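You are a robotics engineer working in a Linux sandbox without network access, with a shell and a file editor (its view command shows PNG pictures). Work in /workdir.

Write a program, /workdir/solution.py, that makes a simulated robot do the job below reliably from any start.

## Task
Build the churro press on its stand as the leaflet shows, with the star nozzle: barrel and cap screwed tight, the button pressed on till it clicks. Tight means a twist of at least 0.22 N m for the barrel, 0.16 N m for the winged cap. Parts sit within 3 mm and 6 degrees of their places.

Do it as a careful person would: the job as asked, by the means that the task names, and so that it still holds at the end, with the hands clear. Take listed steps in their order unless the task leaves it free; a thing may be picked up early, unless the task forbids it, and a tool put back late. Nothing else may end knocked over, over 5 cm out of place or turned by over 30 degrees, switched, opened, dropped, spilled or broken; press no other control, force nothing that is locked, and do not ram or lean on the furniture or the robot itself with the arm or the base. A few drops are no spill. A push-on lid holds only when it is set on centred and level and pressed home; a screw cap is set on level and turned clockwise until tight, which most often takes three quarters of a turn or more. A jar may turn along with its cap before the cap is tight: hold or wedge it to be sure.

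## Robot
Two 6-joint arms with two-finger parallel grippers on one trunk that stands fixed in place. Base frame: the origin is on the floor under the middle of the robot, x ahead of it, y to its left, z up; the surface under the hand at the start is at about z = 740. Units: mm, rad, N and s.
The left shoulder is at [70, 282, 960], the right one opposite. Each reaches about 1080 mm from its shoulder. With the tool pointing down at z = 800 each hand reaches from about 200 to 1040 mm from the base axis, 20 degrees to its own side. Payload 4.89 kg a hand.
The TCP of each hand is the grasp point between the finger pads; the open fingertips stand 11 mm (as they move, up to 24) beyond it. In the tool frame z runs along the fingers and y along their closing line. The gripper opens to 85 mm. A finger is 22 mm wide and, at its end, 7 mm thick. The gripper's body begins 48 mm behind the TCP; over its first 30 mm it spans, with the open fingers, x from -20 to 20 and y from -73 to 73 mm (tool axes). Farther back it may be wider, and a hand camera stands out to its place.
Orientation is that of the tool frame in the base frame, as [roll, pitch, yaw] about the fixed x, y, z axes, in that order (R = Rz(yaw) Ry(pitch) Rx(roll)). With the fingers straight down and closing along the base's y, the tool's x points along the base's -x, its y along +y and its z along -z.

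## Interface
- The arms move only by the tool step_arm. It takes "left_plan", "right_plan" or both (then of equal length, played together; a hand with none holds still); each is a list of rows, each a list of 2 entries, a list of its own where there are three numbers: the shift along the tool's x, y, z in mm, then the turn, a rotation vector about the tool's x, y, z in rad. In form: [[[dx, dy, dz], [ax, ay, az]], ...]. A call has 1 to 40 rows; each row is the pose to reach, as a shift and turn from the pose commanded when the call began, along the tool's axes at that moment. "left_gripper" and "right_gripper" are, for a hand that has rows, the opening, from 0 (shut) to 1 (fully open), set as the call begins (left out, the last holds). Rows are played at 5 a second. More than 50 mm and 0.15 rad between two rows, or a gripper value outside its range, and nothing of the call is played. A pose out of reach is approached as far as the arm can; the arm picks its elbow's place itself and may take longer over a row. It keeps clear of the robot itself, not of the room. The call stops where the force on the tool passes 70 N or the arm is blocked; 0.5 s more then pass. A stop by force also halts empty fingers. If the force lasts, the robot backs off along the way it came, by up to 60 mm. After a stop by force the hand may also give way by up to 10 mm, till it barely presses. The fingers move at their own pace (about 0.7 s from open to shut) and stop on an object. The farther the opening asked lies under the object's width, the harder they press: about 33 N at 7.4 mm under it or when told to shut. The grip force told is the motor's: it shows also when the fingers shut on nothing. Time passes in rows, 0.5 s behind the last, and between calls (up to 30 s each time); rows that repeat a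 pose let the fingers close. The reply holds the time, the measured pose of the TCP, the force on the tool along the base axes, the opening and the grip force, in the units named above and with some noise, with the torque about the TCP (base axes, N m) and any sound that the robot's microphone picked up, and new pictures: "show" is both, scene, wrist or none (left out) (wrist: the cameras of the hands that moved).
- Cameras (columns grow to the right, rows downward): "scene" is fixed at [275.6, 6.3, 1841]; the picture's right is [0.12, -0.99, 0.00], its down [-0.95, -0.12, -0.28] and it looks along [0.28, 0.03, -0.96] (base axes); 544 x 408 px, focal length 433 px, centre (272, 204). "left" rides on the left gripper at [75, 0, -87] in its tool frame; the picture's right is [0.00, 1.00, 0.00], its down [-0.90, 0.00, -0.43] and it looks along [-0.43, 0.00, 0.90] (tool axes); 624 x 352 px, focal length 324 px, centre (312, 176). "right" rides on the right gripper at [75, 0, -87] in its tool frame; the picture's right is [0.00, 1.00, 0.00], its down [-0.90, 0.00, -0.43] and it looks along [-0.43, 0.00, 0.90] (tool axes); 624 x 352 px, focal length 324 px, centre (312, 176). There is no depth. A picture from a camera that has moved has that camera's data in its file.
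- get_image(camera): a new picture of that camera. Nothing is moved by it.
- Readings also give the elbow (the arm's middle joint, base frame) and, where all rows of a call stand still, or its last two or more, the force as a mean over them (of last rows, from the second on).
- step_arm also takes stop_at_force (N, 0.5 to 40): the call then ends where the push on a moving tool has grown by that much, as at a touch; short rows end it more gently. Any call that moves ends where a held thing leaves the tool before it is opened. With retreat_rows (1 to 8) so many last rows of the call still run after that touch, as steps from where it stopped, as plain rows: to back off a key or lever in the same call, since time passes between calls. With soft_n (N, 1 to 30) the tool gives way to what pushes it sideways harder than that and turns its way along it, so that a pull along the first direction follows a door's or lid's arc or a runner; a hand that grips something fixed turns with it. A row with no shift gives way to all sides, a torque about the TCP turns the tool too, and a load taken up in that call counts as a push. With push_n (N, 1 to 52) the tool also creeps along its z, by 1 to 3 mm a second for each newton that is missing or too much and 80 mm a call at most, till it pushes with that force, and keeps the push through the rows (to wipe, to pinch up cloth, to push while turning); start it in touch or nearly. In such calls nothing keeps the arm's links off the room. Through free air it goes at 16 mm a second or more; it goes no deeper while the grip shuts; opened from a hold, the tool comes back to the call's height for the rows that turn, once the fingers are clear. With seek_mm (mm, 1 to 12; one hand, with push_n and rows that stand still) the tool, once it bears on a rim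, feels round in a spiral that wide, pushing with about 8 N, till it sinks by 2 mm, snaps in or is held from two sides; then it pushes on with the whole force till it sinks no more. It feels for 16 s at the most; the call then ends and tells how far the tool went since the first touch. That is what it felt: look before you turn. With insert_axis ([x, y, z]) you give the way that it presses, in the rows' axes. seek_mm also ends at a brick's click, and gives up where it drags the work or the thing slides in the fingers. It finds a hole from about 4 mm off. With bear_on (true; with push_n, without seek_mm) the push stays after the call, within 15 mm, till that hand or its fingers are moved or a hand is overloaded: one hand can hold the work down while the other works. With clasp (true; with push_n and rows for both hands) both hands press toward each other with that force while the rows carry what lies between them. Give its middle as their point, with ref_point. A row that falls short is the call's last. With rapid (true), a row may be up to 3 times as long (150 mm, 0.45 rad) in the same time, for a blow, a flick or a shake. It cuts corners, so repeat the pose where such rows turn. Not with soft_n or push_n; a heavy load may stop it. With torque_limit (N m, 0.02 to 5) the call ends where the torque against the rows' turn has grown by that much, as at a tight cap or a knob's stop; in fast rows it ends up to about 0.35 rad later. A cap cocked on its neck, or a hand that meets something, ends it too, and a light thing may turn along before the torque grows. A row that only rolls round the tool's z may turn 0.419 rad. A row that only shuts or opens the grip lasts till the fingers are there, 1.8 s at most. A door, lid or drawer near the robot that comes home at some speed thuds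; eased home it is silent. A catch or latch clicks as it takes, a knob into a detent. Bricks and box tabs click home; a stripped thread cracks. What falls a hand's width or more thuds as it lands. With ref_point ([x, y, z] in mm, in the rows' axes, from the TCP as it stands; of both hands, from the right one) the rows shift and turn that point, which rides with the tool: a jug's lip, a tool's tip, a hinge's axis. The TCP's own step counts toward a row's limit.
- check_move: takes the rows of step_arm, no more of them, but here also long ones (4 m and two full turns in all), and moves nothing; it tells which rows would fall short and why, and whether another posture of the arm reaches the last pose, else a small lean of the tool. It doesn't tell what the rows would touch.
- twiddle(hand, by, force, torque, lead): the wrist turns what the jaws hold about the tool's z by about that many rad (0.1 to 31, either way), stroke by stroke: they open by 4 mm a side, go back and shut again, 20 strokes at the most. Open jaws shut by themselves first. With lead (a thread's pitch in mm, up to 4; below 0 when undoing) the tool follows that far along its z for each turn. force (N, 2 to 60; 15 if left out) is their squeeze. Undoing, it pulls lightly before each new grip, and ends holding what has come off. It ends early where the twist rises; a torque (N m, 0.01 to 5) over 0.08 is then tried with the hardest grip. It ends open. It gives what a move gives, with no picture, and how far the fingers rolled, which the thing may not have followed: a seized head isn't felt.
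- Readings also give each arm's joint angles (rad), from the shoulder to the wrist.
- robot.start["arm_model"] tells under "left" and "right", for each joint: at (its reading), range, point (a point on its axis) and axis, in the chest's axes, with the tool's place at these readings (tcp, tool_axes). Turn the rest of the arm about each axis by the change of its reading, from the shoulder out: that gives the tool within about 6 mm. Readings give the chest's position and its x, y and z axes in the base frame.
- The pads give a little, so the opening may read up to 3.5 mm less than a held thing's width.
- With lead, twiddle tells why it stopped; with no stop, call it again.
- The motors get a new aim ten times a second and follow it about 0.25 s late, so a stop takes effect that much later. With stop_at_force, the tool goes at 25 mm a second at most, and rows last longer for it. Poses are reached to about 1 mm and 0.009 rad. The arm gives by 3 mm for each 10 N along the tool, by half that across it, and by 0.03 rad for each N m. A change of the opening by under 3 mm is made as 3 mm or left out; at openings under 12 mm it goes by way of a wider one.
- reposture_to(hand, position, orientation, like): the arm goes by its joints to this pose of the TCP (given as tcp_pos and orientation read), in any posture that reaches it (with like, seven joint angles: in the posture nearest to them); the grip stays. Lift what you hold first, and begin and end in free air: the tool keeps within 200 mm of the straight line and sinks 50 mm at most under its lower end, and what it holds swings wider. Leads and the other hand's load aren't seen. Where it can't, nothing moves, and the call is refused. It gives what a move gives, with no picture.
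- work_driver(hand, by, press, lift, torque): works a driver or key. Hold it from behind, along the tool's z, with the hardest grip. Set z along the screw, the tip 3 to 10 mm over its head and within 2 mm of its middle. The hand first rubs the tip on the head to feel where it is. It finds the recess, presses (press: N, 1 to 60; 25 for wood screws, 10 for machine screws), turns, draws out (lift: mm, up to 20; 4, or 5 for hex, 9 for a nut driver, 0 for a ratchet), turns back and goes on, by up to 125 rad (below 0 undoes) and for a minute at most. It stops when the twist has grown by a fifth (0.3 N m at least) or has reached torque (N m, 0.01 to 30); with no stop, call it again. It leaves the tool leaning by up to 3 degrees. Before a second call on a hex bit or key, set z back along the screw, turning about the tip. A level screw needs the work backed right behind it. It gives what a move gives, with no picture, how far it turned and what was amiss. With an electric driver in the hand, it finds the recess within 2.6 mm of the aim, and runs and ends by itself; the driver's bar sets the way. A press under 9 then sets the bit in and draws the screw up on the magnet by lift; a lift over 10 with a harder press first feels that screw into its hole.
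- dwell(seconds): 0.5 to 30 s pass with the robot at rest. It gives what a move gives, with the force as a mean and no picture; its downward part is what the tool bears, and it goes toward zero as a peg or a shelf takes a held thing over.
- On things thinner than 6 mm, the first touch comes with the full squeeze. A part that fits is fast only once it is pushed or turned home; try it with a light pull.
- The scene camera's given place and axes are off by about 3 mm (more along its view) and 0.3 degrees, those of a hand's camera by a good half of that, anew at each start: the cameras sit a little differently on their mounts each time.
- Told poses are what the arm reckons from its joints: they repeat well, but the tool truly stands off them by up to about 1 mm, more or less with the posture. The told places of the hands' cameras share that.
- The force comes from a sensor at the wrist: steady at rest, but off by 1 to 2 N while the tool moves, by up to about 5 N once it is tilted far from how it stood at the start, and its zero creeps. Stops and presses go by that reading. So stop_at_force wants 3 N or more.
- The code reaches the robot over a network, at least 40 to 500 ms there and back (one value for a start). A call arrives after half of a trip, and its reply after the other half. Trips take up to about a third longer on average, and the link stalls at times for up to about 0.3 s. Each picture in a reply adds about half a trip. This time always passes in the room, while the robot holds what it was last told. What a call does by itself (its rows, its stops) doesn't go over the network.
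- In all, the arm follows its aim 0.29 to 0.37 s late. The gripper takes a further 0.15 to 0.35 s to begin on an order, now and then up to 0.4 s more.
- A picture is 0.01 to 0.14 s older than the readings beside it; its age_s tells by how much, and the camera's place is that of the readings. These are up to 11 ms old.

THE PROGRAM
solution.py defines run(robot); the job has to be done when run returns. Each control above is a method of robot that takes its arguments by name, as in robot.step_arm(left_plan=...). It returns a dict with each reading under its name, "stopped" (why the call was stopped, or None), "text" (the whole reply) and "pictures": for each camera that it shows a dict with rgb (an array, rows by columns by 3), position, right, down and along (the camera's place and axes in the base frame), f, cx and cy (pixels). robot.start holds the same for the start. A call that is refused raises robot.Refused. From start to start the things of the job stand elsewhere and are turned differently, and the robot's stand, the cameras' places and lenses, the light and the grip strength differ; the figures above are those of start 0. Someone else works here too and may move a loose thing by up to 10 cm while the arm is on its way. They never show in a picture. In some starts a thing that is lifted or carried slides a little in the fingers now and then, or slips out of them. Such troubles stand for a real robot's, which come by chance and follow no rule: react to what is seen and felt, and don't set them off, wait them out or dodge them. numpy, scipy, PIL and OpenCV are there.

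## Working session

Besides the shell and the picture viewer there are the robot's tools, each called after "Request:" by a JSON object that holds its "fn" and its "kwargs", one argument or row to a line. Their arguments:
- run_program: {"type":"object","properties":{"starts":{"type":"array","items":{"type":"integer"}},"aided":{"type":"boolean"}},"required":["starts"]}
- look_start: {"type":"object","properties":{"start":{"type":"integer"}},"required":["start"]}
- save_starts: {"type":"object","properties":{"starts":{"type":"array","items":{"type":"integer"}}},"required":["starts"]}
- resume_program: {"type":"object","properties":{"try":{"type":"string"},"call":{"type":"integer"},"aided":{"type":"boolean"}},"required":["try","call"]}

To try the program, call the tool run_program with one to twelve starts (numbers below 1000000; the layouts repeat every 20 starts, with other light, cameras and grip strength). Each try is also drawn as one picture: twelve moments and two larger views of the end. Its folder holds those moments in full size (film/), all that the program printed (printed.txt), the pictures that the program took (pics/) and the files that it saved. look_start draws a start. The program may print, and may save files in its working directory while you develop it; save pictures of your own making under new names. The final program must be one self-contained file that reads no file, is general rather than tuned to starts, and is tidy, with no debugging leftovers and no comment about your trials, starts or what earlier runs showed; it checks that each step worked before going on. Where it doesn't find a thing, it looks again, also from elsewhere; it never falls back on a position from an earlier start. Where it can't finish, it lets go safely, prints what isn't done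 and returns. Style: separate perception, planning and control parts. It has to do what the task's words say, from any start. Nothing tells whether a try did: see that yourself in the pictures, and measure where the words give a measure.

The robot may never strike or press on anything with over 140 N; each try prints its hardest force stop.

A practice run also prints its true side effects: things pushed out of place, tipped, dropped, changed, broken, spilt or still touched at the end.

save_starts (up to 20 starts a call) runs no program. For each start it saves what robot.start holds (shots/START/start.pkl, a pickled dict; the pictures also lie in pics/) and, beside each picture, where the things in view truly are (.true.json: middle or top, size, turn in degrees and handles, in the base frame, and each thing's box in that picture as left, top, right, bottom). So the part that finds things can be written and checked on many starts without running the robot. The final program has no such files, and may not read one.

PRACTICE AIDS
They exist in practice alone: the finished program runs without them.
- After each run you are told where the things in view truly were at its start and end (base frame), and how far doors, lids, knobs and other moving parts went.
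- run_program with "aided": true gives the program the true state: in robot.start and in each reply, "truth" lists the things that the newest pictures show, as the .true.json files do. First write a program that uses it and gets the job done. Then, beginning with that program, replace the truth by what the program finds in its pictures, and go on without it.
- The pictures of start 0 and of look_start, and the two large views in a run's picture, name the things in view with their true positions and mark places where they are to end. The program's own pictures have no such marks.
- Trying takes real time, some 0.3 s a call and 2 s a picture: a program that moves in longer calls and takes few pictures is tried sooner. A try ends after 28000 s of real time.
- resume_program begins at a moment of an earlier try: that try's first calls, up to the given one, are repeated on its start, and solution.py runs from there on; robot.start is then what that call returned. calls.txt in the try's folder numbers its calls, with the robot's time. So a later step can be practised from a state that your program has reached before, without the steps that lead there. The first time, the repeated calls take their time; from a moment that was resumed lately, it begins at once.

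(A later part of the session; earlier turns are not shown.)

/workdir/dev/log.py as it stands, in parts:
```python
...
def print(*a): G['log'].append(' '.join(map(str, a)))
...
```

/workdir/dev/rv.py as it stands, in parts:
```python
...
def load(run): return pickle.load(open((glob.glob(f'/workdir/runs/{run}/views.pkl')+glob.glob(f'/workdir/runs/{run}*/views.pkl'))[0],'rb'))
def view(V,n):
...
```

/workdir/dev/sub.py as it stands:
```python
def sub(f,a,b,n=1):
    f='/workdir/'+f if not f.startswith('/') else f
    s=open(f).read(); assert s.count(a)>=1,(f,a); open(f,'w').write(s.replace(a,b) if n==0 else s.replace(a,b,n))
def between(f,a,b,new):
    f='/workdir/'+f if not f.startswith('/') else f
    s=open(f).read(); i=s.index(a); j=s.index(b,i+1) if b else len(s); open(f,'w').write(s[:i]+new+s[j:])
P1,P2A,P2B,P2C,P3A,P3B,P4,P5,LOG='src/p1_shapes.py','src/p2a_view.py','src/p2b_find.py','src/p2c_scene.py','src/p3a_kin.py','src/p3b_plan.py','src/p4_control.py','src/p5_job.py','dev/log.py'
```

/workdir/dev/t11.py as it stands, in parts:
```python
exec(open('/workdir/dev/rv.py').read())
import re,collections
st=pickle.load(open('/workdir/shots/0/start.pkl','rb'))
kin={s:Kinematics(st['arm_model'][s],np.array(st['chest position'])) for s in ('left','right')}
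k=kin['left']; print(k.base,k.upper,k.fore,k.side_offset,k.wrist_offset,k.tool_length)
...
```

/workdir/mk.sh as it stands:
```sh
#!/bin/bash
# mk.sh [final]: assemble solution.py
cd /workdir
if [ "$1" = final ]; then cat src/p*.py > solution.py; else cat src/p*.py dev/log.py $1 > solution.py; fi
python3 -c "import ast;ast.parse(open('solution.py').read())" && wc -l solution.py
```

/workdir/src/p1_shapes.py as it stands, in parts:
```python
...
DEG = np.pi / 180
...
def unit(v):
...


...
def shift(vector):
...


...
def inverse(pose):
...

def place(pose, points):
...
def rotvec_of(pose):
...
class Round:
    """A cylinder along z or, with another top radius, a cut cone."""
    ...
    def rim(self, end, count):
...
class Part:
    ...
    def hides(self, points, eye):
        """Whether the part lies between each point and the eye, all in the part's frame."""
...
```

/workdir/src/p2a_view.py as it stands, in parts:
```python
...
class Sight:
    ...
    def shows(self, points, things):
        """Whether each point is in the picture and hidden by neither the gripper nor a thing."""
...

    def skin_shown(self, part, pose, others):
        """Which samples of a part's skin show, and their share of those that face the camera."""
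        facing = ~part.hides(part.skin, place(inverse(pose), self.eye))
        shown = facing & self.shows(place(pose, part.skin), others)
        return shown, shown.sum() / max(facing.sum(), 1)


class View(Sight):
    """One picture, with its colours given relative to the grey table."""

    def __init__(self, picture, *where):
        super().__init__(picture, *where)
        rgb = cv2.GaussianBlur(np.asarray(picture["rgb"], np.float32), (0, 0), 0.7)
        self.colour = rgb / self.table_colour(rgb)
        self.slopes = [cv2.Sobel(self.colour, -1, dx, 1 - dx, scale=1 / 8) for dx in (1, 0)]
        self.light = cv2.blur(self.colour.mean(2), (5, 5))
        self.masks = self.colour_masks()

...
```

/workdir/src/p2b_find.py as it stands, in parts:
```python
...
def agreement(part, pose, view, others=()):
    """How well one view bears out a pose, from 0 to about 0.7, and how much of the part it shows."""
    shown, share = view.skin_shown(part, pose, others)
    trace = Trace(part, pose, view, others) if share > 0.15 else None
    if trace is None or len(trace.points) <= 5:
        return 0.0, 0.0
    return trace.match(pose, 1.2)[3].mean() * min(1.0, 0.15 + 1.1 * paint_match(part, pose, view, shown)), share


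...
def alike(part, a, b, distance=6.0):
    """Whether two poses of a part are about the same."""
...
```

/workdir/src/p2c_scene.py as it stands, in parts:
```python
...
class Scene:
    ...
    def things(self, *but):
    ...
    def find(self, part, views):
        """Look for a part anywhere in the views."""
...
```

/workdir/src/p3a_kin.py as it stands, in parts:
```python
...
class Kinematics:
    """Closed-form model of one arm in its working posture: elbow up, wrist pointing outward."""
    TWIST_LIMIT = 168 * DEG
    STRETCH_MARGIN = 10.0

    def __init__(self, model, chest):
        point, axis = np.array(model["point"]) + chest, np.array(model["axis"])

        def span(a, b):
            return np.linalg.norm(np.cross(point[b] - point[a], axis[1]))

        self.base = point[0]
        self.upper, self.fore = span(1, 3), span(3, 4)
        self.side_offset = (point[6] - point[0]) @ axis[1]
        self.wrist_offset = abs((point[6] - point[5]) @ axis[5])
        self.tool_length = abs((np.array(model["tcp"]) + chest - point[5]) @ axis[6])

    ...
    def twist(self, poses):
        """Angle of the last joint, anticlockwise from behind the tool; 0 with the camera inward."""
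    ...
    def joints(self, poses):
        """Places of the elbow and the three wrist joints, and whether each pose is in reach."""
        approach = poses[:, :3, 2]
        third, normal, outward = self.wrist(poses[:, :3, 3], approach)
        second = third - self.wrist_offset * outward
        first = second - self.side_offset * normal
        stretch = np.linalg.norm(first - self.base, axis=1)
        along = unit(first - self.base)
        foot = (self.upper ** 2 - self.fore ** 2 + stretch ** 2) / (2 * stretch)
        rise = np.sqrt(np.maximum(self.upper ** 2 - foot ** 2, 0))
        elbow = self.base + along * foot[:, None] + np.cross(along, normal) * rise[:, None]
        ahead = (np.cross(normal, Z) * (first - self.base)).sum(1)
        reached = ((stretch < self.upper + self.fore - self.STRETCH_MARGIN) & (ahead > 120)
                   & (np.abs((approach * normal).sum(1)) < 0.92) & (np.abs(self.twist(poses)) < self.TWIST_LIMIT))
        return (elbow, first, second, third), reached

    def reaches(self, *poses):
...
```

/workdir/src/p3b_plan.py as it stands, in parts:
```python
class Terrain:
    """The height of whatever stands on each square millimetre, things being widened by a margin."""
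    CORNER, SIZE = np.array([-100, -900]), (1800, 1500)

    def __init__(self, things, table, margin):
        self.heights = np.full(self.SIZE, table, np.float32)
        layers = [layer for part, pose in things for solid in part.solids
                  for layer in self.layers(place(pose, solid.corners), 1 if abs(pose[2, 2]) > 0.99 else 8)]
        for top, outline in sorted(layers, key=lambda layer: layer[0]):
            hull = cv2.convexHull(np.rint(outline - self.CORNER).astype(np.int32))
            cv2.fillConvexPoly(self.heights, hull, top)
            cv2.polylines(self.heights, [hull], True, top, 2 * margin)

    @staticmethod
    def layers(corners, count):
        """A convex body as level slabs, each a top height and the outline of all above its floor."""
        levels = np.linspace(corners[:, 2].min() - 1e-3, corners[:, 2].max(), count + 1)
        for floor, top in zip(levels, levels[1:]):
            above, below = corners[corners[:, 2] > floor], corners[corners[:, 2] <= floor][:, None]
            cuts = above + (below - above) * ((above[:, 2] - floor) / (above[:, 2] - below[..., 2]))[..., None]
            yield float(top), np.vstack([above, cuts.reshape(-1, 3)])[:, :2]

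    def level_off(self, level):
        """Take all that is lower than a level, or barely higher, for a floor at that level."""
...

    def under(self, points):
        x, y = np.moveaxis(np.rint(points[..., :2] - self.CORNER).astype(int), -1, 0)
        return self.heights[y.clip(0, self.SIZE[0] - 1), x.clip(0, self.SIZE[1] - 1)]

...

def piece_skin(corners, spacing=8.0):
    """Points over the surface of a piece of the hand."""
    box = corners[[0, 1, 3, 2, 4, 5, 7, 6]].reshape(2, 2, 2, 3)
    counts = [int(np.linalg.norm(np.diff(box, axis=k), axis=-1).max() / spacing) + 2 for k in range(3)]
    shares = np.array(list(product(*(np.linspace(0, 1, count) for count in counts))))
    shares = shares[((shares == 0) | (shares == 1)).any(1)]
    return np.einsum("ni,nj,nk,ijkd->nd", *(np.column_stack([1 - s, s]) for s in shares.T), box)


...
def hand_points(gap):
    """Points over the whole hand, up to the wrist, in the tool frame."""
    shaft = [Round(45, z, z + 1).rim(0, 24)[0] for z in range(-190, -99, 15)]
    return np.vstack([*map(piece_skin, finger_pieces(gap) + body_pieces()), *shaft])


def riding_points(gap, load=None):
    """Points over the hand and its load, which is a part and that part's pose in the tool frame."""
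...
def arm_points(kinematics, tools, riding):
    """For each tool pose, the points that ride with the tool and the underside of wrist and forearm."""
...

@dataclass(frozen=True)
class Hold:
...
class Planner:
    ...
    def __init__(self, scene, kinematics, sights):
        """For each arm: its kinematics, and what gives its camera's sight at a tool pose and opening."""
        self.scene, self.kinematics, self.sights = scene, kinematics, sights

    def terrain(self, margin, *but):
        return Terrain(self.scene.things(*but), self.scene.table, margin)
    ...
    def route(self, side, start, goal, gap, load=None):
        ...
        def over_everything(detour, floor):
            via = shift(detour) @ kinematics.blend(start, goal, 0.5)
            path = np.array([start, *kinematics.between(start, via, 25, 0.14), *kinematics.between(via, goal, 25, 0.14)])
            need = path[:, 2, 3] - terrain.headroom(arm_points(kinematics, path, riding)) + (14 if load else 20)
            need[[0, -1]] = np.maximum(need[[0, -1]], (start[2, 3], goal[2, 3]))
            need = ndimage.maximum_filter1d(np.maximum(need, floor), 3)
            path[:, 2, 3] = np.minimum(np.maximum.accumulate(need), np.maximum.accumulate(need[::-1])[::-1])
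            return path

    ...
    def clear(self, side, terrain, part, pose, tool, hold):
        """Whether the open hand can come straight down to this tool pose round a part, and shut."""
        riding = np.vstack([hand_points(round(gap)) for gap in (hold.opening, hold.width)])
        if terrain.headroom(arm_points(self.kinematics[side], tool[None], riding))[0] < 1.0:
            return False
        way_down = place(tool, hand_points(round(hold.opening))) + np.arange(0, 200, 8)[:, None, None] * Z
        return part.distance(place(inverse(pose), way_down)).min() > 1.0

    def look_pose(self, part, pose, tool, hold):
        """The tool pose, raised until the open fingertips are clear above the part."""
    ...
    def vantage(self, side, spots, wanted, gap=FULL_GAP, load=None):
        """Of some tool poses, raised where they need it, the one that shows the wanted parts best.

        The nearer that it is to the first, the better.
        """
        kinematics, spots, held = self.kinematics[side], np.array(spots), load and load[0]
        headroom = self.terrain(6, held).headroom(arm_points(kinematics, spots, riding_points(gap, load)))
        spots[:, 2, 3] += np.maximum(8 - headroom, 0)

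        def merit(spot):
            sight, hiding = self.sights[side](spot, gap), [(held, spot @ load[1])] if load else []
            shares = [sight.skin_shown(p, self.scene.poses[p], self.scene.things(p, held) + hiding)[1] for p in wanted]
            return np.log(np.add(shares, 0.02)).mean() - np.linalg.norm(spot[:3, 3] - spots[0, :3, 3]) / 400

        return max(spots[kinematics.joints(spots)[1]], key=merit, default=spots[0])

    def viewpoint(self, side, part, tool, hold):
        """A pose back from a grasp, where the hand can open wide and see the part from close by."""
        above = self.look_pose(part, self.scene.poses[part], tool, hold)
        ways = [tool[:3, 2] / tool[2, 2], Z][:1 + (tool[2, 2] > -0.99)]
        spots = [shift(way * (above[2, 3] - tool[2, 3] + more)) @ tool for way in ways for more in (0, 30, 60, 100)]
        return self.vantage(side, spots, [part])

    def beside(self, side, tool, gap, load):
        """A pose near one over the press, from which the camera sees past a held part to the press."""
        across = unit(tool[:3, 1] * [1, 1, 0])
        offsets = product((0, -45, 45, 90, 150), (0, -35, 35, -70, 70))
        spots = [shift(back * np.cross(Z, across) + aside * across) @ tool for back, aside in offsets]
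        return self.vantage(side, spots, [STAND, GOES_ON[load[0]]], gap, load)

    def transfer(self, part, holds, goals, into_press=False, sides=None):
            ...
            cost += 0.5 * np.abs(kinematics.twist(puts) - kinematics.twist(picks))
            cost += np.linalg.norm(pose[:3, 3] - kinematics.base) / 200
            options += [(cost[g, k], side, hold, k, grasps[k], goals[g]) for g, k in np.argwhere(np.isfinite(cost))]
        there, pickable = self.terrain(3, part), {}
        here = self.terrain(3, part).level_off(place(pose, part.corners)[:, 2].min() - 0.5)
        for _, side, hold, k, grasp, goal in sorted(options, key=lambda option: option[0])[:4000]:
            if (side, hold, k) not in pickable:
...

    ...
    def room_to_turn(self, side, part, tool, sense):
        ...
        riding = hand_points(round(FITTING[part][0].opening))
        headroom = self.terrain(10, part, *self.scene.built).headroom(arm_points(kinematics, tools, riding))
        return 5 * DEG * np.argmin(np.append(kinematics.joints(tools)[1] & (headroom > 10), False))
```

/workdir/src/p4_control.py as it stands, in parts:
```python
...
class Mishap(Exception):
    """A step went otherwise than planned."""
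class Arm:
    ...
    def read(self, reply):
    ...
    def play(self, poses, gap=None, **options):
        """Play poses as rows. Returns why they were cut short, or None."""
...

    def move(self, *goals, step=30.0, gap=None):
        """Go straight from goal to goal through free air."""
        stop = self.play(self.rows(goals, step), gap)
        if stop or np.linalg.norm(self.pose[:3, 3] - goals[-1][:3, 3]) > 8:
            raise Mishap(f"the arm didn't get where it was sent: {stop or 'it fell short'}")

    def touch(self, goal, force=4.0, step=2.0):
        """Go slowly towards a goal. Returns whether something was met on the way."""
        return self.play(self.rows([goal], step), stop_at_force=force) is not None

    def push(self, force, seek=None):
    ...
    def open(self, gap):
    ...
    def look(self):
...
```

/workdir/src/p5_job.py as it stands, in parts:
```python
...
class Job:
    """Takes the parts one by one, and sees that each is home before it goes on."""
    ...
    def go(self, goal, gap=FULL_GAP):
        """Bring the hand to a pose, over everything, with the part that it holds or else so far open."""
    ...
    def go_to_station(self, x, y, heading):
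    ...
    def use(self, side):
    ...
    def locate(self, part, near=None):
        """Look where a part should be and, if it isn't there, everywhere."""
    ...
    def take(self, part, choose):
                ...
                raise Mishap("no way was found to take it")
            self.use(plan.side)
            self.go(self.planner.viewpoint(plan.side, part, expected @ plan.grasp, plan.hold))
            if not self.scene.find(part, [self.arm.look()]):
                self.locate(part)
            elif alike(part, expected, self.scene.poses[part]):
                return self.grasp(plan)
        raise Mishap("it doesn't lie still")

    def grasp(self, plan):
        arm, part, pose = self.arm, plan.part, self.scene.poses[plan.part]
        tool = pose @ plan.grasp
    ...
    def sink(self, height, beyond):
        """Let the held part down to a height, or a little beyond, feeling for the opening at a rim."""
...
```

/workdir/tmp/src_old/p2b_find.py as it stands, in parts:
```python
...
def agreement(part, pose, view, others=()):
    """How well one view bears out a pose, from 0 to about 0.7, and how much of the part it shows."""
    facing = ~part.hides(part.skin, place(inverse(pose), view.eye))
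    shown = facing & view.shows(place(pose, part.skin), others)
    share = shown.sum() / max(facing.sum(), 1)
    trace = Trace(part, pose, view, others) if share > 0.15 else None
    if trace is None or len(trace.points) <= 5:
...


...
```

View /workdir/runs/029_start6/film/11_617s.png

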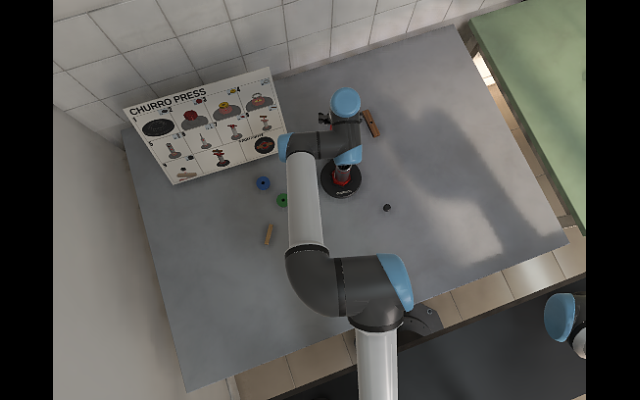

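```bash
cd /workdir && cat >> dev/t11.py <<'EOF'
for r in bad:
    if 'its end' in r[-1]: print(round(r[0]),*r[2:-1],r[-1][28:100])
EOF
python3 dev/t11.py | tail -9; cat > dev/x_reach.py <<'EOF'
def run(robot):
    rng = np.random.default_rng(2); out = []; job = Job(robot)
    for side in ('left', 'right'):
        job.use(side); job.go_to_station(560, 200, 0)
        arm = job.arm; k = arm.kinematics; n = 0; sg = 1 if side == 'left' else -1
        while n < 130:
            pos = np.array([rng.uniform(300, 750), -sg * rng.uniform(50, 450), rng.uniform(750, 1100)])
            lean, az = rng.choice([0, 0, 15, 30, 45]) * DEG, rng.uniform(0, 2 * np.pi)
            app = np.array([np.sin(lean) * np.cos(az), np.sin(lean) * np.sin(az), -np.cos(lean)])
            pose = k.pose(pos, app, rng.uniform(-165, 165) * DEG)
            if abs(pose[2, 1]) > 0.3 or not k.reaches(pose): continue
            rows = k.between(arm.pose, pose, 60, 0.25)
            if not k.reaches(*rows) or len(rows) > 40: continue
            r = robot.check_move(**{side + '_plan': [[q[:3, 3].tolist(), rotvec_of(q).tolist()] for q in inverse(arm.pose) @ np.array(rows)]})
            out.append((side, pose, len(rows), r['text'])); n += 1
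    _pickle.dump(out, open('reach.pkl', 'wb'))
EOF
./mk.sh dev/x_reach.py
```

```text
247 left [367. 421. 894.] [  6. -25. -97.] 153 64 15 row 15 (row 15: joint 6 at its end (1 is at the shoulder); short by 2.0 
304 left [337. 371. 984.] [   0.   -0. -100.] 164 77 14 row 14 (row 14: joint 6 at its end (1 is at the shoulder); short by 2.0 
330 left [ 317.   -7. 1093.] [ 66. -40. -64.] -165 18 16 row 14, 15, 16 (row 14: joint 6 at its end (1 is at the shoulder); short
355 left [307.  50. 929.] [-11. -24. -97.] -156 55 14 row 14 (row 14: joint 6 at its end (1 is at the shoulder); short by 4.0 
376 right [362. -97. 839.] [-24.   9. -97.] 163 55 14  row 14 (row 14: joint 6 at its end (1 is at the shoulder); short by 3.0
593 left [ 354. -166. 1002.] [ 25.   6. -97.] -153 66 16 row 14, 15, 16 (row 14: joint 6 at its end (1 is at the shoulder); short
619 left [ 364. -143.  918.] [  3.  26. -97.] -148 78 15 row 14, 15 (row 14: joint 6 at its end (1 is at the shoulder); short by 
649 left [ 479.  -40. 1078.] [-24.  -9. -97.] -162 95 15 row 15 (row 15: joint 6 at its end (1 is at the shoulder); short by 3.0 
673 left [ 377. -443.  781.] [ 45. -62. -64.] -154 9 17 row 14, 15, 16, 17 (row 14: joint 6 at its end (1 is at the shoulder); s
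1863 solution.py
```

Request:
{"fn": "run_program", "kwargs": {
  "starts": [7],
  "aided": true
}}

```text
start 7: the program ran to its end; ended at 58 s after 264 calls; force stops 0; side effects: none; picture: runs/031_start7/film.png
truly, at the start (base frame, mm): churro press stand middle [698.0, 120.0, 753.0], turned 176.0 degrees; nozzle ring middle [368.0, 263.0, 754.0], turned 96.0 degrees; star nozzle middle [575.0, 238.0, 745.0], turned -73.0 degrees; white seal middle [546.0, 368.0, 754.0], turned -121.0 degrees; plunger middle [567.0, -26.0, 837.0], turned 73.0 degrees; wooden handle middle [516.0, 84.0, 748.0], turned -49.0 degrees; barrel middle [416.0, -242.0, 764.0], turned -153.0 degrees; winged cap middle [736.0, -99.0, 749.0], turned 139.0 degrees; black button middle [484.0, -71.0, 748.0], turned 101.0 degrees; seal rest middle [546.0, 368.0, 746.0], turned -121.0 degrees; round nozzle middle [670.0, 310.0, 745.0], turned -90.0 degrees; square nozzle middle [750.0, 355.0, 745.0], turned -90.0 degrees
truly, at the end (base frame, mm): churro press stand middle [698.0, 120.0, 753.0], turned 176.0 degrees; nozzle ring middle [368.0, 263.0, 754.0], turned 96.0 degrees; star nozzle middle [575.0, 238.0, 745.0], turned -73.0 degrees; white seal middle [546.0, 368.0, 754.0], turned -121.0 degrees; plunger middle [567.0, -26.0, 837.0], turned 73.0 degrees; wooden handle middle [516.0, 84.0, 748.0], turned -49.0 degrees; barrel middle [416.0, -242.0, 764.0], turned -153.0 degrees; winged cap middle [736.0, -99.0, 749.0], turned 139.0 degrees; black button middle [484.0, -71.0, 748.0], turned 101.0 degrees; seal rest middle [546.0, 368.0, 746.0], turned -121.0 degrees
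```

```bash
cd /workdir && cat > dev/t12.py <<'EOF'
exec(open('/workdir/dev/rv.py').read())
st=pickle.load(open('/workdir/shots/7/start.pkl','rb'))
kin={s:Kinematics(st['arm_model'][s],np.array(st['chest position'])) for s in ('left','right')}
print(kin['left'].base,kin['right'].base,kin['right'].side_offset)
O=pickle.load(open('/workdir/runs/031_start7/reach.pkl','rb'))
R=[]
for side,pose,n,text in O:
    k=kin[side]; J=np.array(k.joints(pose[None])[0])[:,0]; sg=1 if side=='left' else -1
    P=np.vstack([J[1:],pose[:3,3]])*[1,sg,1]
    d=np.linalg.norm(P[:,:2]-[300,-400],axis=1).min()
    R.append((round(d),'short' not in text,side,P[-1].round(),P[2].round(),text[text.find('(row'):][:60]))
R.sort(key=lambda r:r[0])
print([(lo,sum(r[1] for r in R if lo<=r[0]<lo+40),sum(not r[1] for r in R if lo<=r[0]<lo+40)) for lo in range(0,520,40)])
for r in [r for r in R if not r[1]][-8:]: print(*r)
EOF
python3 dev/t12.py
```

```text
[ 60.1 420.  959.9] [  60.1 -420.   959.9] 134.02136
[(0, 0, 5), (40, 6, 10), (80, 9, 8), (120, 14, 1), (160, 30, 4), (200, 21, 2), (240, 28, 4), (280, 16, 3), (320, 22, 3), (360, 22, 2), (400, 20, 1), (440, 18, 0), (480, 9, 0)]
315 False left [ 506. -161.  897.] [ 506. -161. 1139.] (row 14: joint 6 at its end (1 is at the shoulder); short by
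317 False right [ 513. -166.  773.] [ 513. -166. 1016.] (row 14: joint 6 at its end (1 is at the shoulder); short by
320 False right [ 322.  -79. 1042.] [ 259.  -83. 1276.] (row 14: joint 6 at its end (1 is at the shoulder); short by
331 False left [ 350.  -73. 1094.] [ 350.  -73. 1336.] (row 13: joint 6 at its end (1 is at the shoulder); short by
341 False left [389. -71. 865.] [ 389.  -71. 1108.] (row 14: joint 6 at its end (1 is at the shoulder); short by
362 False left [ 612. -186.  933.] [ 612. -186. 1175.] (row 15: joint 6 at its end (1 is at the shoulder); short by
363 False left [ 527. -111. 1047.] [ 472.  -80. 1281.] (row 14: joint 6 at its end (1 is at the shoulder); short by
428 False left [599. -83. 951.] [ 599.  -83. 1193.] (row 14: joint 6 at its end (1 is at the shoulder); short by
```

```bash
cd /workdir && cat > /tmp/e.py <<'EOF'
exec(open('/workdir/dev/sub.py').read())
sub(P3A,'''    STRETCH_MARGIN = 10.0
''','''    STRETCH_MARGIN, LEAST_STRETCH = 10.0, 190.0
    KEEP_OFF = 220.0  # from the other arm's parked hand
''')
sub(P3A,'''        self.base = point[0]
''','''        self.base = point[0]
        self.neighbour = self.base[:2] * [1, -1] + [250, 0]
''')
between(P3A,'        reached = (','        return (elbow','''        apart = np.linalg.norm(np.array([first, second, third, poses[:, :3, 3]])[..., :2] - self.neighbour, axis=2).min(0)
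        reached = ((self.LEAST_STRETCH < stretch) & (stretch < self.upper + self.fore - self.STRETCH_MARGIN)
                   & (ahead > 120) & (apart > self.KEEP_OFF)
                   & (np.abs((approach * normal).sum(1)) < 0.92) & (np.abs(self.twist(poses)) < self.TWIST_LIMIT))
''')
between(P3B,'    CORNER, SIZE','    @staticmethod','''    CORNER, SIZE = np.array([-100, -900]), (1800, 1500)
    LINK = 55  # the radius of forearm and wrist

    def __init__(self, things, table, margin):
        self.heights, self.wider = np.full((2, *self.SIZE), table, np.float32)
        layers = [layer for part, pose in things for solid in part.solids
                  for layer in self.layers(place(pose, solid.corners), 1 if abs(pose[2, 2]) > 0.99 else 8)]
        for top, outline in sorted(layers, key=lambda layer: layer[0]):
            hull = cv2.convexHull(np.rint(outline - self.CORNER).astype(np.int32))
            for heights, width in ((self.heights, margin), (self.wider, margin + self.LINK)):
                cv2.fillConvexPoly(heights, hull, top)
                cv2.polylines(heights, [hull], True, top, 2 * width)

''')
between(P3B,'    def under(self','def piece_skin','''    def under(self, points, wider=False):
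        x, y = np.moveaxis(np.rint(points[..., :2] - self.CORNER).astype(int), -1, 0)
        return (self.wider if wider else self.heights)[y.clip(0, self.SIZE[0] - 1), x.clip(0, self.SIZE[1] - 1)]

    def headroom(self, kinematics, tools, riding):
        """For each tool pose, how far the arm and the points that ride with the tool could sink."""
        points = riding @ tools[:, :3, :3].transpose(0, 2, 1) + tools[:, None, :3, 3]
        joints = np.stack(kinematics.joints(tools)[0], 1)
        links = np.concatenate(np.linspace(joints[:, :-1], joints[:, 1:], 9), 1)
        return np.minimum((points[..., 2] - self.under(points)).min(1),
                          (links[..., 2] - self.LINK - self.under(links, True)).min(1))


''')
between(P3B,'BALL = ','@dataclass(frozen','')
sub(P3B,"terrain.headroom(arm_points(kinematics, path, riding))","terrain.headroom(kinematics, path, riding)")
sub(P3B,"terrain.headroom(arm_points(self.kinematics[side], tool[None], riding))[0]","terrain.headroom(self.kinematics[side], tool[None], riding)[0]")
sub(P3B,"headroom(arm_points(kinematics, spots, riding_points(gap, load)))","headroom(kinematics, spots, riding_points(gap, load))")
sub(P3B,"headroom(arm_points(kinematics, tools, riding))","headroom(kinematics, tools, riding)")
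sub(P3B,"for z in range(-190, -99, 15)]","for z in range(-190, -99, 10)]")
sub(P3B,"Round(45, z, z + 1).rim(0, 24)[0]","Round(45, z, z + 1).rim(0, 36)[0]")
between(P3B,'        def merit(spot):','    def beside(','''        def merit(spot):
            sight, hiding = self.sights[side](spot, gap), [(held, spot @ load[1])] if load else []
            worth = [sight.worth(p, self.scene.poses[p], self.scene.things(p, held) + hiding) for p in wanted]
            return np.mean(worth) - np.linalg.norm(spot[:3, 3] - spots[0, :3, 3]) / 400

        return max(spots[kinematics.joints(spots)[1]], key=merit, default=spots[0])

    def viewpoint(self, side, part, tool, hold):
        """A pose over a grasp, where the hand can open wide and see the part from close by."""
        kinematics, above = self.kinematics[side], self.look_pose(part, self.scene.poses[part], tool, hold)
        spots = [above]
        if tool[2, 2] > -0.99:
            spots += [tool @ shift(Z * (above[2, 3] - tool[2, 3]) / tool[2, 2]),
                      kinematics.pose(above[:3, 3], -Z, kinematics.twist(tool))]
        return self.vantage(side, [spot @ shift(-Z * more) for spot in spots for more in (0, 30, 60, 100)], [part])

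''')
sub(P2A,'''

class View(Sight):''','''
    def worth(self, part, pose, others):
        """How good a sight of a part this is: the steeper, and the more of each colour shows, the better."""
        facing = ~part.hides(part.skin, place(inverse(pose), self.eye))
        shown, colours = self.shows(place(pose, part.skin[facing]), others), part.skin_colours[facing]
        share = min((shown[colours == colour].mean() for colour in set(colours)), default=0.0)
        return np.log(share + 0.02) + 2 * unit(self.eye - place(pose, part.middle))[2]


class View(Sight):''')
between(P2A,'    def skin_shown','    def worth','')
sub(P2B,'''    shown, share = view.skin_shown(part, pose, others)
''','''    facing = ~part.hides(part.skin, place(inverse(pose), view.eye))
    shown = facing & view.shows(place(pose, part.skin), others)
    share = shown.sum() / max(facing.sum(), 1)
''')
# failed picks
sub(P3B,'''        self.scene, self.kinematics, self.sights = scene, kinematics, sights
''','''        self.scene, self.kinematics, self.sights = scene, kinematics, sights
        self.failed = []  # the tool poses in which it went wrong to take a part
''')
sub(P3B,'''            cost += np.linalg.norm(pose[:3, 3] - kinematics.base) / 200
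''','''            cost += np.linalg.norm(pose[:3, 3] - kinematics.base) / 200
            for tool in self.failed:
                cost += 3 * (np.abs((picks - tool) / [0.4, 0.4, 0.4, 15]).max((1, 2)) < 1)
''')
between(P4,'    def move(self','    def touch','''    def move(self, *goals, step=30.0, gap=None):
        """Go straight from goal to goal through free air. If that fails, go back the way it came."""
        way = [self.aim, *self.rows(goals, step)]
        stop = self.play(way[1:], gap)
        if stop or np.linalg.norm(self.pose[:3, 3] - goals[-1][:3, 3]) > 8:
            got = np.argmin([np.abs((pose - self.pose) / [1, 1, 1, 200]).sum() for pose in way])
            self.play(self.rows(way[got::-1], step))
            raise Mishap(f"the arm didn't get where it was sent: {stop or 'it fell short'}")

''')
between(P5,'            self.use(plan.side)\n            self.go(self.planner.viewpoint','        raise Mishap("it doesn\'t lie still")','''            self.use(plan.side)
            self.planner.failed.append(expected @ plan.grasp)
            self.go(self.planner.viewpoint(plan.side, part, expected @ plan.grasp, plan.hold))
            if not self.scene.find(part, [self.arm.look()]):
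                self.locate(part)
            elif alike(part, expected, self.scene.poses[part]):
                self.grasp(plan)
                self.planner.failed.pop()
                return
''')
EOF
python3 /tmp/e.py; grep -n "arm_points" src/*.py; ls dev; sed -n 1,60p dev/t9.py | head -50
```

```text
collect.py
darm.py
dd.py
dims.py
log.py
pv.py
rv.py
settle.py
show.py
st.py
sub.py
t1.py
t10.py
t11.py
t12.py
t2.py
t3.py
t4.py
t5.py
t6.py
t7.py
t8.py
t9.py
tsearch.py
x_reach.py
z.py
exec(open('/workdir/dev/rv.py').read())
for run,n,part in (('026_start3',19,STAR),('026_start3',20,STAR),('026_start1',21,SEAL),('026_start5',21,SEAL),('021',19,STAR),('020',77,HANDLE)):
    V=load(run); v,T,e=view(V,n); s=scene_of(e); s.poses.pop(part,None); s.fallen.add(part); t=truth(e)[part]; t0=time.time()
    r=s.find(part,[v]); p=s.poses.get(part)
    print(run,n,r,r and (place(p,part.middle)-t['centre'],round(np.degrees(tilt_of(p))),t['tilt'],round(agreement(part,p,v,s.things(part))[0],2)),round(time.time()-t0,1))
for run in ('026_start%d'%k for k in range(1,7)):
    V=load(run); ns=sorted(V)[:6]; vs=[view(V,n)[0] for n in ns]; tr={}
    for n in ns: tr.update(truth(V[n]))
    s=Scene(); t0=time.time(); s.take_stock(vs)
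    print(run,[p.name for p in s.missing()],SEAL_REST in s.poses,[(p.name,place(q,p.middle)-tr[p]['centre']) for p,q in s.poses.items() if p in tr and np.linalg.norm(place(q,p.middle)-tr[p]['centre'])>3],round(time.time()-t0,1))
```

```bash
cd /workdir && head -c 2500 dev/t8.py; echo; echo ------; head -c 2500 dev/t7.py; ls shots/0 shots/0/pics
```

```text
exec(open('/workdir/dev/rv.py').read())
V=load('022'); n=max(V); v,T,e=view(V,n); s=scene_of(e)
import json
st=pickle.load(open('/workdir/shots/0/start.pkl','rb'))
K={k:Kinematics(st['arm_model'][k],np.array(st['chest position'])) for k in ('left','right')}
pl=Planner(s,K); hold=FITTING[SEAL][0]; pose=s.poses[SEAL]; print(pose, s.poses.get(SEAL_REST))
ter=pl.terrain(3,SEAL)
for g in hold.grasps()[::3]:
    tool=pose@g
    riding = np.vstack([hand_points(round(gap)) for gap in (hold.opening, hold.width)])
    way_down = place(tool, hand_points(round(hold.opening))) + np.arange(0, 200, 8)[:, None, None] * Z
    goal=raised(s.seat(SEAL),15)@g
    print(ter.headroom(arm_points(K['left'], tool[None], riding))[0], SEAL.distance(place(inverse(pose), way_down)).min(), ter.headroom(arm_points(K['left'], goal[None], riding))[0])

------
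exec(open('/workdir/dev/rv.py').read())
def collect(part,spec):
    data=[]
    for run,ns in spec:
        V=load(run)
        for n in ns:
            v,T,e=view(V,n); t=truth(e)[part]
            data.append((v,[(p,q) for p,q in T.items() if p is not part],upright(np.array(t['centre'])-part.middle+[-0.2,0.7,-0.2],t['yaw']*DEG)))
    return data
def test(m,data):
    E=[];S=[]
    for v,oth,pose in data:
        for dz in (-1.5,1.5):
            p=fit(m,raised(pose,dz),[v],(3,3,3,0.005,0.005,0.05),oth); E.append(p[:3,3]-pose[:3,3]); S.append(agreement(m,p,v,oth)[0])
    E=np.array(E); return f"S {np.mean(S):.2f} min {min(S):.2f} mean {E.mean(0)} sd {E.std(0)}"
data=collect(BARREL,(('020',(31,32,33,34,35,36)),('024',(41,42,43,44,45,46))))
def barrel(r=20.5,h=129,s0=101.5,s1=107.5,R=23.5,lo=0):
    return Part("barrel",[Round(R, s0, s1, "red"), Round(R, lo, s0, "steel"), Round(R, s1, h, "steel")],[Round(r,lo,h)],spacing=4.0)
for k in [{},dict(h=128.5),dict(h=128.5,r=20.2),dict(h=129,r=20.8),dict(h=129,R=23.2),dict(h=129,R=23.2,lo=0.7),dict(h=129.3,R=23.2,r=20.8,lo=0.7),dict(h=128.7,R=23.2,r=20.5,lo=0.7,s0=102,s1=108)]:
    print(k,test(barrel(**k),data))
data=collect(CAP,(('020',(43,44,45,46,47,48)),('024',(53,54,55,56,57,60))))
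def cap(L=115.3,W=14.8,w0=10.3,w1=16.1,h=17.7,c=12,R=27.5):
    return Part("c",[Round(R, 0, h, "red"), block(L, W, w0, w1, "red")],[Round(6.5, c, h), Round(24, 0, c)],period=np.pi)
for k in [{},dict(c=13.5),dict(c=13.5,W=15.6),dict(c=13.5,W=16),dict(c=13.5,W=15.6,L=116),dict(c=13.5,W=15.6,L=116,w1=15.5),dict(c=13.5,W=15.6,L=116,w0=11,w1=16.5),dict(c=13.5,W=15.6,L=116,h=18),dict(c=14,W=15.6,L=116,h=18,w0=12,w1=16.5)]:
    print(k,test(cap(**k),data))
shots/0:
pics
start.pkl

shots/0/pics:
000_left.json
000_left.png
000_left.true.json
000_right.json
000_right.png
000_right.true.json
000_scene.json
000_scene.png
000_scene.true.json
```

```bash
cd /workdir && ./mk.sh
```

```text
1860 solution.py
```

Request:
{"fn": "run_program", "kwargs": {
  "starts": [6,7,13,14,15,16,17,18,19],
  "aided": true
}}

```text
start 6: the program ran to its end; ended at 838 s after 329 calls; force stops 0; side effects: none; picture: runs/032_start6/film.png
truly, at the start (base frame, mm): churro press stand middle [725.0, 102.0, 753.0], turned -99.0 degrees; nozzle ring middle [590.0, 258.0, 754.0], turned -143.0 degrees; star nozzle middle [523.0, 379.0, 745.0], turned -95.0 degrees; white seal middle [627.0, 392.0, 754.0], turned -122.0 degrees; plunger middle [641.0, -25.0, 837.0], turned 132.0 degrees; wooden handle middle [878.0, -70.0, 748.0], turned 2.0 degrees; barrel middle [758.0, -267.0, 764.0], turned -22.0 degrees; winged cap middle [897.0, 48.0, 749.0], turned 9.0 degrees; black button middle [577.0, -6.0, 748.0], turned 115.0 degrees; seal rest middle [627.0, 392.0, 746.0], turned -122.0 degrees; round nozzle middle [720.0, 310.0, 745.0], turned -90.0 degrees; square nozzle middle [800.0, 355.0, 745.0], turned -90.0 degrees; leaflet middle [989.0, 431.0, 873.0], turned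 -92.0 degrees
truly, at the end (base frame, mm): churro press stand middle [725.0, 102.0, 753.0], turned -99.0 degrees; nozzle ring middle [725.0, 102.0, 770.0], turned -161.0 degrees; plunger middle [726.0, 102.0, 872.0], turned 145.0 degrees; wooden handle middle [726.0, 103.0, 951.0], turned 82.0 degrees; barrel middle [725.0, 102.0, 840.0], turned -6.0 degrees; winged cap middle [725.0, 102.0, 902.0], turned 83.0 degrees; black button middle [726.0, 102.0, 967.0], turned 124.0 degrees
[329 p64 t838] END built 9 cpu 39

start 7: the program ran to its end; ended at 756 s after 358 calls; force stops 0; side effects: none; picture: runs/032_start7/film.png
truly, at the start (base frame, mm): churro press stand middle [698.0, 120.0, 753.0], turned 176.0 degrees; nozzle ring middle [368.0, 263.0, 754.0], turned 96.0 degrees; star nozzle middle [575.0, 238.0, 745.0], turned -73.0 degrees; white seal middle [546.0, 368.0, 754.0], turned -121.0 degrees; plunger middle [567.0, -26.0, 837.0], turned 73.0 degrees; wooden handle middle [516.0, 84.0, 748.0], turned -49.0 degrees; barrel middle [416.0, -242.0, 764.0], turned -153.0 degrees; winged cap middle [736.0, -99.0, 749.0], turned 139.0 degrees; black button middle [484.0, -71.0, 748.0], turned 101.0 degrees; seal rest middle [546.0, 368.0, 746.0], turned -121.0 degrees; round nozzle middle [670.0, 310.0, 745.0], turned -90.0 degrees; square nozzle middle [750.0, 355.0, 745.0], turned -90.0 degrees
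truly, at the end (base frame, mm): churro press stand middle [698.0, 120.0, 753.0], turned 176.0 degrees; nozzle ring middle [698.0, 121.0, 770.0], turned 56.0 degrees; star nozzle middle [698.0, 121.0, 765.0], turned -78.0 degrees; white seal middle [698.0, 122.0, 773.0], turned -145.0 degrees; plunger middle [567.0, -26.0, 837.0], turned 73.0 degrees; wooden handle middle [516.0, 84.0, 748.0], turned -49.0 degrees; barrel middle [407.0, -231.0, 764.0], turned 120.0 degrees; winged cap middle [736.0, -99.0, 749.0], turned 139.0 degrees; black button middle [484.0, -71.0, 748.0], turned 101.0 degrees; seal rest middle [545.0, 366.0, 746.0], turned -122.0 degrees
nozzle ring: it slipped out of the fingers
Stopped, because the barrel couldn't be put in place. Not done: barrel, plunger, winged cap, wooden handle, bu
[358 p90 t756] END built 4 cpu 85

start 13: the program ran to its end; ended at 1265 s after 598 calls; force stops 0; side effects: none; picture: runs/032_start13/film.png
truly, at the start (base frame, mm): churro press stand middle [789.0, 124.0, 753.0], turned 7.0 degrees; nozzle ring middle [778.0, 420.0, 754.0], turned -147.0 degrees; star nozzle middle [513.0, 193.0, 745.0], turned 130.0 degrees; white seal middle [574.0, 294.0, 754.0], turned -75.0 degrees; plunger middle [583.0, -73.0, 837.0], turned 143.0 degrees; wooden handle middle [814.0, -315.0, 748.0], turned 142.0 degrees; barrel middle [956.0, 28.0, 764.0], turned 178.0 degrees; winged cap middle [773.0, -57.0, 749.0], turned 159.0 degrees; black button middle [909.0, -150.0, 748.0], turned -94.0 degrees; seal rest middle [574.0, 294.0, 746.0], turned -75.0 degrees; round nozzle middle [770.0, 260.0, 745.0], turned -90.0 degrees; square nozzle middle [850.0, 305.0, 745.0], turned -90.0 degrees
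truly, at the end (base frame, mm): churro press stand middle [789.0, 124.0, 753.0], turned 7.0 degrees; nozzle ring middle [789.0, 124.0, 770.0], turned -175.0 degrees; plunger middle [789.0, 124.0, 872.0], turned 164.0 degrees; wooden handle middle [789.0, 123.0, 951.0], turned -173.0 degrees; barrel middle [789.0, 124.0, 840.0], turned -155.0 degrees; winged cap middle [789.0, 124.0, 902.0], turned -173.0 degrees; black button middle [731.0, -32.0, 748.0], turned -85.0 degrees; seal rest middle [575.0, 294.0, 746.0], turned -75.0 degrees
Stopped, because the button couldn't be put in place. Not done: button
[598 p125 t1265] END built 8 cpu 89

start 14: the program ran to its end; ended at 937 s after 413 calls; force stops 0; side effects: none; picture: runs/032_start14/film.png
truly, at the start (base frame, mm): churro press stand middle [841.0, 41.0, 753.0], turned -99.0 degrees; nozzle ring middle [638.0, -86.0, 754.0], turned -104.0 degrees; star nozzle middle [500.0, 143.0, 745.0], turned -14.0 degrees; white seal middle [633.0, 220.0, 754.0], turned -59.0 degrees; plunger middle [943.0, -92.0, 837.0], turned -80.0 degrees; wooden handle middle [613.0, 122.0, 748.0], turned -59.0 degrees; barrel middle [673.0, -367.0, 764.0], turned -116.0 degrees; winged cap middle [806.0, -170.0, 749.0], turned -22.0 degrees; black button middle [620.0, -221.0, 748.0], turned 133.0 degrees; seal rest middle [633.0, 220.0, 746.0], turned -59.0 degrees; round nozzle middle [770.0, 160.0, 745.0], turned -90.0 degrees; square nozzle middle [850.0, 205.0, 745.0], turned -90.0 degrees; leaflet middle [1073.0, 235.0, 873.0], turned -85.0 degrees
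truly, at the end (base frame, mm): churro press stand middle [820.0, 40.0, 753.0], turned -100.0 degrees; nozzle ring middle [820.0, 40.0, 770.0], turned -101.0 degrees; plunger middle [820.0, 40.0, 872.0], turned -77.0 degrees; wooden handle middle [820.0, 41.0, 951.0], turned -102.0 degrees; barrel middle [820.0, 40.0, 840.0], turned 4.0 degrees; winged cap middle [820.0, 40.0, 902.0], turned -103.0 degrees; black button middle [820.0, 40.0, 967.0], turned 156.0 degrees
stand: it slipped out of the fingers
barrel: it slipped out of the fingers
plunger: the press isn't where it was
plunger: the press isn't where it was
plunger: it doesn't go in
plunger: it doesn't go in
[413 p84 t936] END built 9 cpu 57

start 15: the program ran to its end; ended at 673 s after 313 calls; force stops 0; side effects: none; picture: runs/032_start15/film.png
truly, at the start (base frame, mm): churro press stand middle [555.0, 68.0, 753.0], turned 17.0 degrees; nozzle ring middle [475.0, 233.0, 754.0], turned 94.0 degrees; star nozzle middle [794.0, 158.0, 745.0], turned -24.0 degrees; white seal middle [535.0, 317.0, 754.0], turned -125.0 degrees; plunger middle [802.0, -122.0, 837.0], turned 108.0 degrees; wooden handle middle [780.0, -269.0, 748.0], turned -66.0 degrees; barrel middle [458.0, -170.0, 764.0], turned 88.0 degrees; winged cap middle [691.0, 96.0, 749.0], turned 93.0 degrees; black button middle [377.0, -196.0, 748.0], turned 67.0 degrees; seal rest middle [535.0, 317.0, 746.0], turned -125.0 degrees; round nozzle middle [670.0, 210.0, 745.0], turned -90.0 degrees; square nozzle middle [750.0, 255.0, 745.0], turned -90.0 degrees
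truly, at the end (base frame, mm): churro press stand middle [555.0, 68.0, 753.0], turned 17.0 degrees; nozzle ring middle [555.0, 68.0, 770.0], turned 75.0 degrees; plunger middle [555.0, 68.0, 872.0], turned 129.0 degrees; wooden handle middle [555.0, 69.0, 951.0], turned 14.0 degrees; barrel middle [555.0, 68.0, 840.0], turned 65.0 degrees; winged cap middle [555.0, 68.0, 902.0], turned -166.0 degrees; black button middle [555.0, 68.0, 967.0], turned 92.0 degrees; seal rest middle [535.0, 317.0, 746.0], turned -125.0 degrees
[313 p61 t673] END built 9 cpu 39

start 16: the program ran to its end; ended at 769 s after 341 calls; force stops 0; side effects: none; picture: runs/032_start16/film.png
truly, at the start (base frame, mm): churro press stand middle [638.0, 78.0, 753.0], turned -9.0 degrees; nozzle ring middle [658.0, 229.0, 754.0], turned 140.0 degrees; star nozzle middle [818.0, 111.0, 745.0], turned -148.0 degrees; white seal middle [721.0, 366.0, 754.0], turned -121.0 degrees; plunger middle [859.0, 12.0, 837.0], turned -115.0 degrees; wooden handle middle [574.0, -128.0, 748.0], turned -72.0 degrees; barrel middle [682.0, -288.0, 764.0], turned 53.0 degrees; winged cap middle [953.0, -174.0, 749.0], turned 68.0 degrees; black button middle [869.0, -313.0, 748.0], turned 131.0 degrees; round nozzle middle [770.0, 210.0, 745.0], turned -90.0 degrees; seal rest middle [721.0, 366.0, 746.0], turned -121.0 degrees; square nozzle middle [850.0, 255.0, 745.0], turned -90.0 degrees
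truly, at the end (base frame, mm): churro press stand middle [638.0, 78.0, 753.0], turned -9.0 degrees; nozzle ring middle [639.0, 78.0, 770.0], turned 109.0 degrees; plunger middle [639.0, 79.0, 872.0], turned -118.0 degrees; wooden handle middle [640.0, 79.0, 951.0], turned -10.0 degrees; barrel middle [639.0, 78.0, 840.0], turned 55.0 degrees; winged cap middle [639.0, 78.0, 902.0], turned -10.0 degrees; black button middle [639.0, 79.0, 967.0], turned 165.0 degrees
[341 p64 t769] END built 9 cpu 38

start 17: the program ran to its end; ended at 800 s after 356 calls; force stops 0; side effects: none; picture: runs/032_start17/film.png
truly, at the start (base frame, mm): churro press stand middle [669.0, -57.0, 753.0], turned -16.0 degrees; nozzle ring middle [427.0, 135.0, 754.0], turned 49.0 degrees; star nozzle middle [578.0, 141.0, 745.0], turned 102.0 degrees; white seal middle [588.0, 218.0, 754.0], turned -120.0 degrees; plunger middle [371.0, -207.0, 837.0], turned -144.0 degrees; wooden handle middle [629.0, -408.0, 748.0], turned -169.0 degrees; barrel middle [654.0, -277.0, 764.0], turned -125.0 degrees; winged cap middle [513.0, -143.0, 749.0], turned -119.0 degrees; black button middle [840.0, -219.0, 748.0], turned -109.0 degrees; round nozzle middle [670.0, 210.0, 745.0], turned -90.0 degrees; seal rest middle [588.0, 218.0, 746.0], turned -120.0 degrees; square nozzle middle [750.0, 255.0, 745.0], turned -90.0 degrees; leaflet middle [912.0, 322.0, 873.0], turned -85.0 degrees
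truly, at the end (base frame, mm): churro press stand middle [669.0, -57.0, 753.0], turned -16.0 degrees; nozzle ring middle [669.0, -57.0, 770.0], turned 42.0 degrees; plunger middle [669.0, -57.0, 872.0], turned -143.0 degrees; wooden handle middle [669.0, -57.0, 951.0], turned 160.0 degrees; barrel middle [669.0, -57.0, 840.0], turned -88.0 degrees; winged cap middle [669.0, -57.0, 902.0], turned 160.0 degrees; black button middle [669.0, -57.0, 967.0], turned -98.0 degrees
plunger: it doesn't lie in the fingers as it should
[356 p71 t800] END built 9 cpu 45

start 18: the program ran to its end; ended at 767 s after 352 calls; force stops 0; side effects: none; picture: runs/032_start18/film.png
truly, at the start (base frame, mm): churro press stand middle [598.0, -16.0, 753.0], turned -65.0 degrees; nozzle ring middle [647.0, 184.0, 754.0], turned -17.0 degrees; star nozzle middle [764.0, 332.0, 745.0], turned 75.0 degrees; white seal middle [645.0, 293.0, 754.0], turned -98.0 degrees; plunger middle [568.0, -203.0, 837.0], turned -55.0 degrees; wooden handle middle [883.0, -71.0, 748.0], turned 148.0 degrees; barrel middle [654.0, -343.0, 764.0], turned -25.0 degrees; winged cap middle [797.0, 59.0, 749.0], turned 44.0 degrees; black button middle [649.0, -154.0, 748.0], turned 97.0 degrees; seal rest middle [645.0, 293.0, 746.0], turned -98.0 degrees; round nozzle middle [720.0, 210.0, 745.0], turned -90.0 degrees; square nozzle middle [800.0, 255.0, 745.0], turned -90.0 degrees
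truly, at the end (base frame, mm): churro press stand middle [598.0, -16.0, 753.0], turned -66.0 degrees; nozzle ring middle [598.0, -16.0, 770.0], turned -7.0 degrees; plunger middle [598.0, -16.0, 872.0], turned -35.0 degrees; wooden handle middle [597.0, -16.0, 951.0], turned 106.0 degrees; barrel middle [598.0, -16.0, 840.0], turned -3.0 degrees; winged cap middle [598.0, -16.0, 902.0], turned -74.0 degrees; black button middle [597.0, -16.0, 967.0], turned 107.0 degrees
plunger: it doesn't lie in the fingers as it should
plunger: it doesn't lie in the fingers as it should
plunger: it doesn't lie in the fingers as it should
plunger: it doesn't lie in the fingers as it should
[352 p68 t767] END built 9 cpu 41

start 19: the program ran to its end; ended at 763 s after 322 calls; force stops 0; side effects: none; picture: runs/032_start19/film.png
truly, at the start (base frame, mm): churro press stand middle [673.0, 108.0, 753.0], turned 75.0 degrees; nozzle ring middle [609.0, 272.0, 754.0], turned -121.0 degrees; star nozzle middle [790.0, 402.0, 745.0], turned -84.0 degrees; white seal middle [608.0, 364.0, 754.0], turned -115.0 degrees; plunger middle [911.0, 48.0, 837.0], turned -117.0 degrees; wooden handle middle [897.0, -208.0, 748.0], turned 109.0 degrees; barrel middle [695.0, -73.0, 764.0], turned -55.0 degrees; winged cap middle [462.0, 8.0, 749.0], turned 54.0 degrees; black button middle [758.0, -243.0, 748.0], turned 46.0 degrees; seal rest middle [608.0, 364.0, 746.0], turned -115.0 degrees; round nozzle middle [720.0, 260.0, 745.0], turned -90.0 degrees; square nozzle middle [800.0, 305.0, 745.0], turned -90.0 degrees
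truly, at the end (base frame, mm): churro press stand middle [673.0, 108.0, 753.0], turned 75.0 degrees; nozzle ring middle [673.0, 108.0, 770.0], turned -107.0 degrees; plunger middle [673.0, 108.0, 872.0], turned -125.0 degrees; wooden handle middle [673.0, 108.0, 951.0], turned 67.0 degrees; barrel middle [673.0, 108.0, 840.0], turned -28.0 degrees; winged cap middle [673.0, 108.0, 902.0], turned 67.0 degrees; black button middle [673.0, 108.0, 967.0], turned 72.0 degrees
[322 p60 t762] END built 9 cpu 38
```

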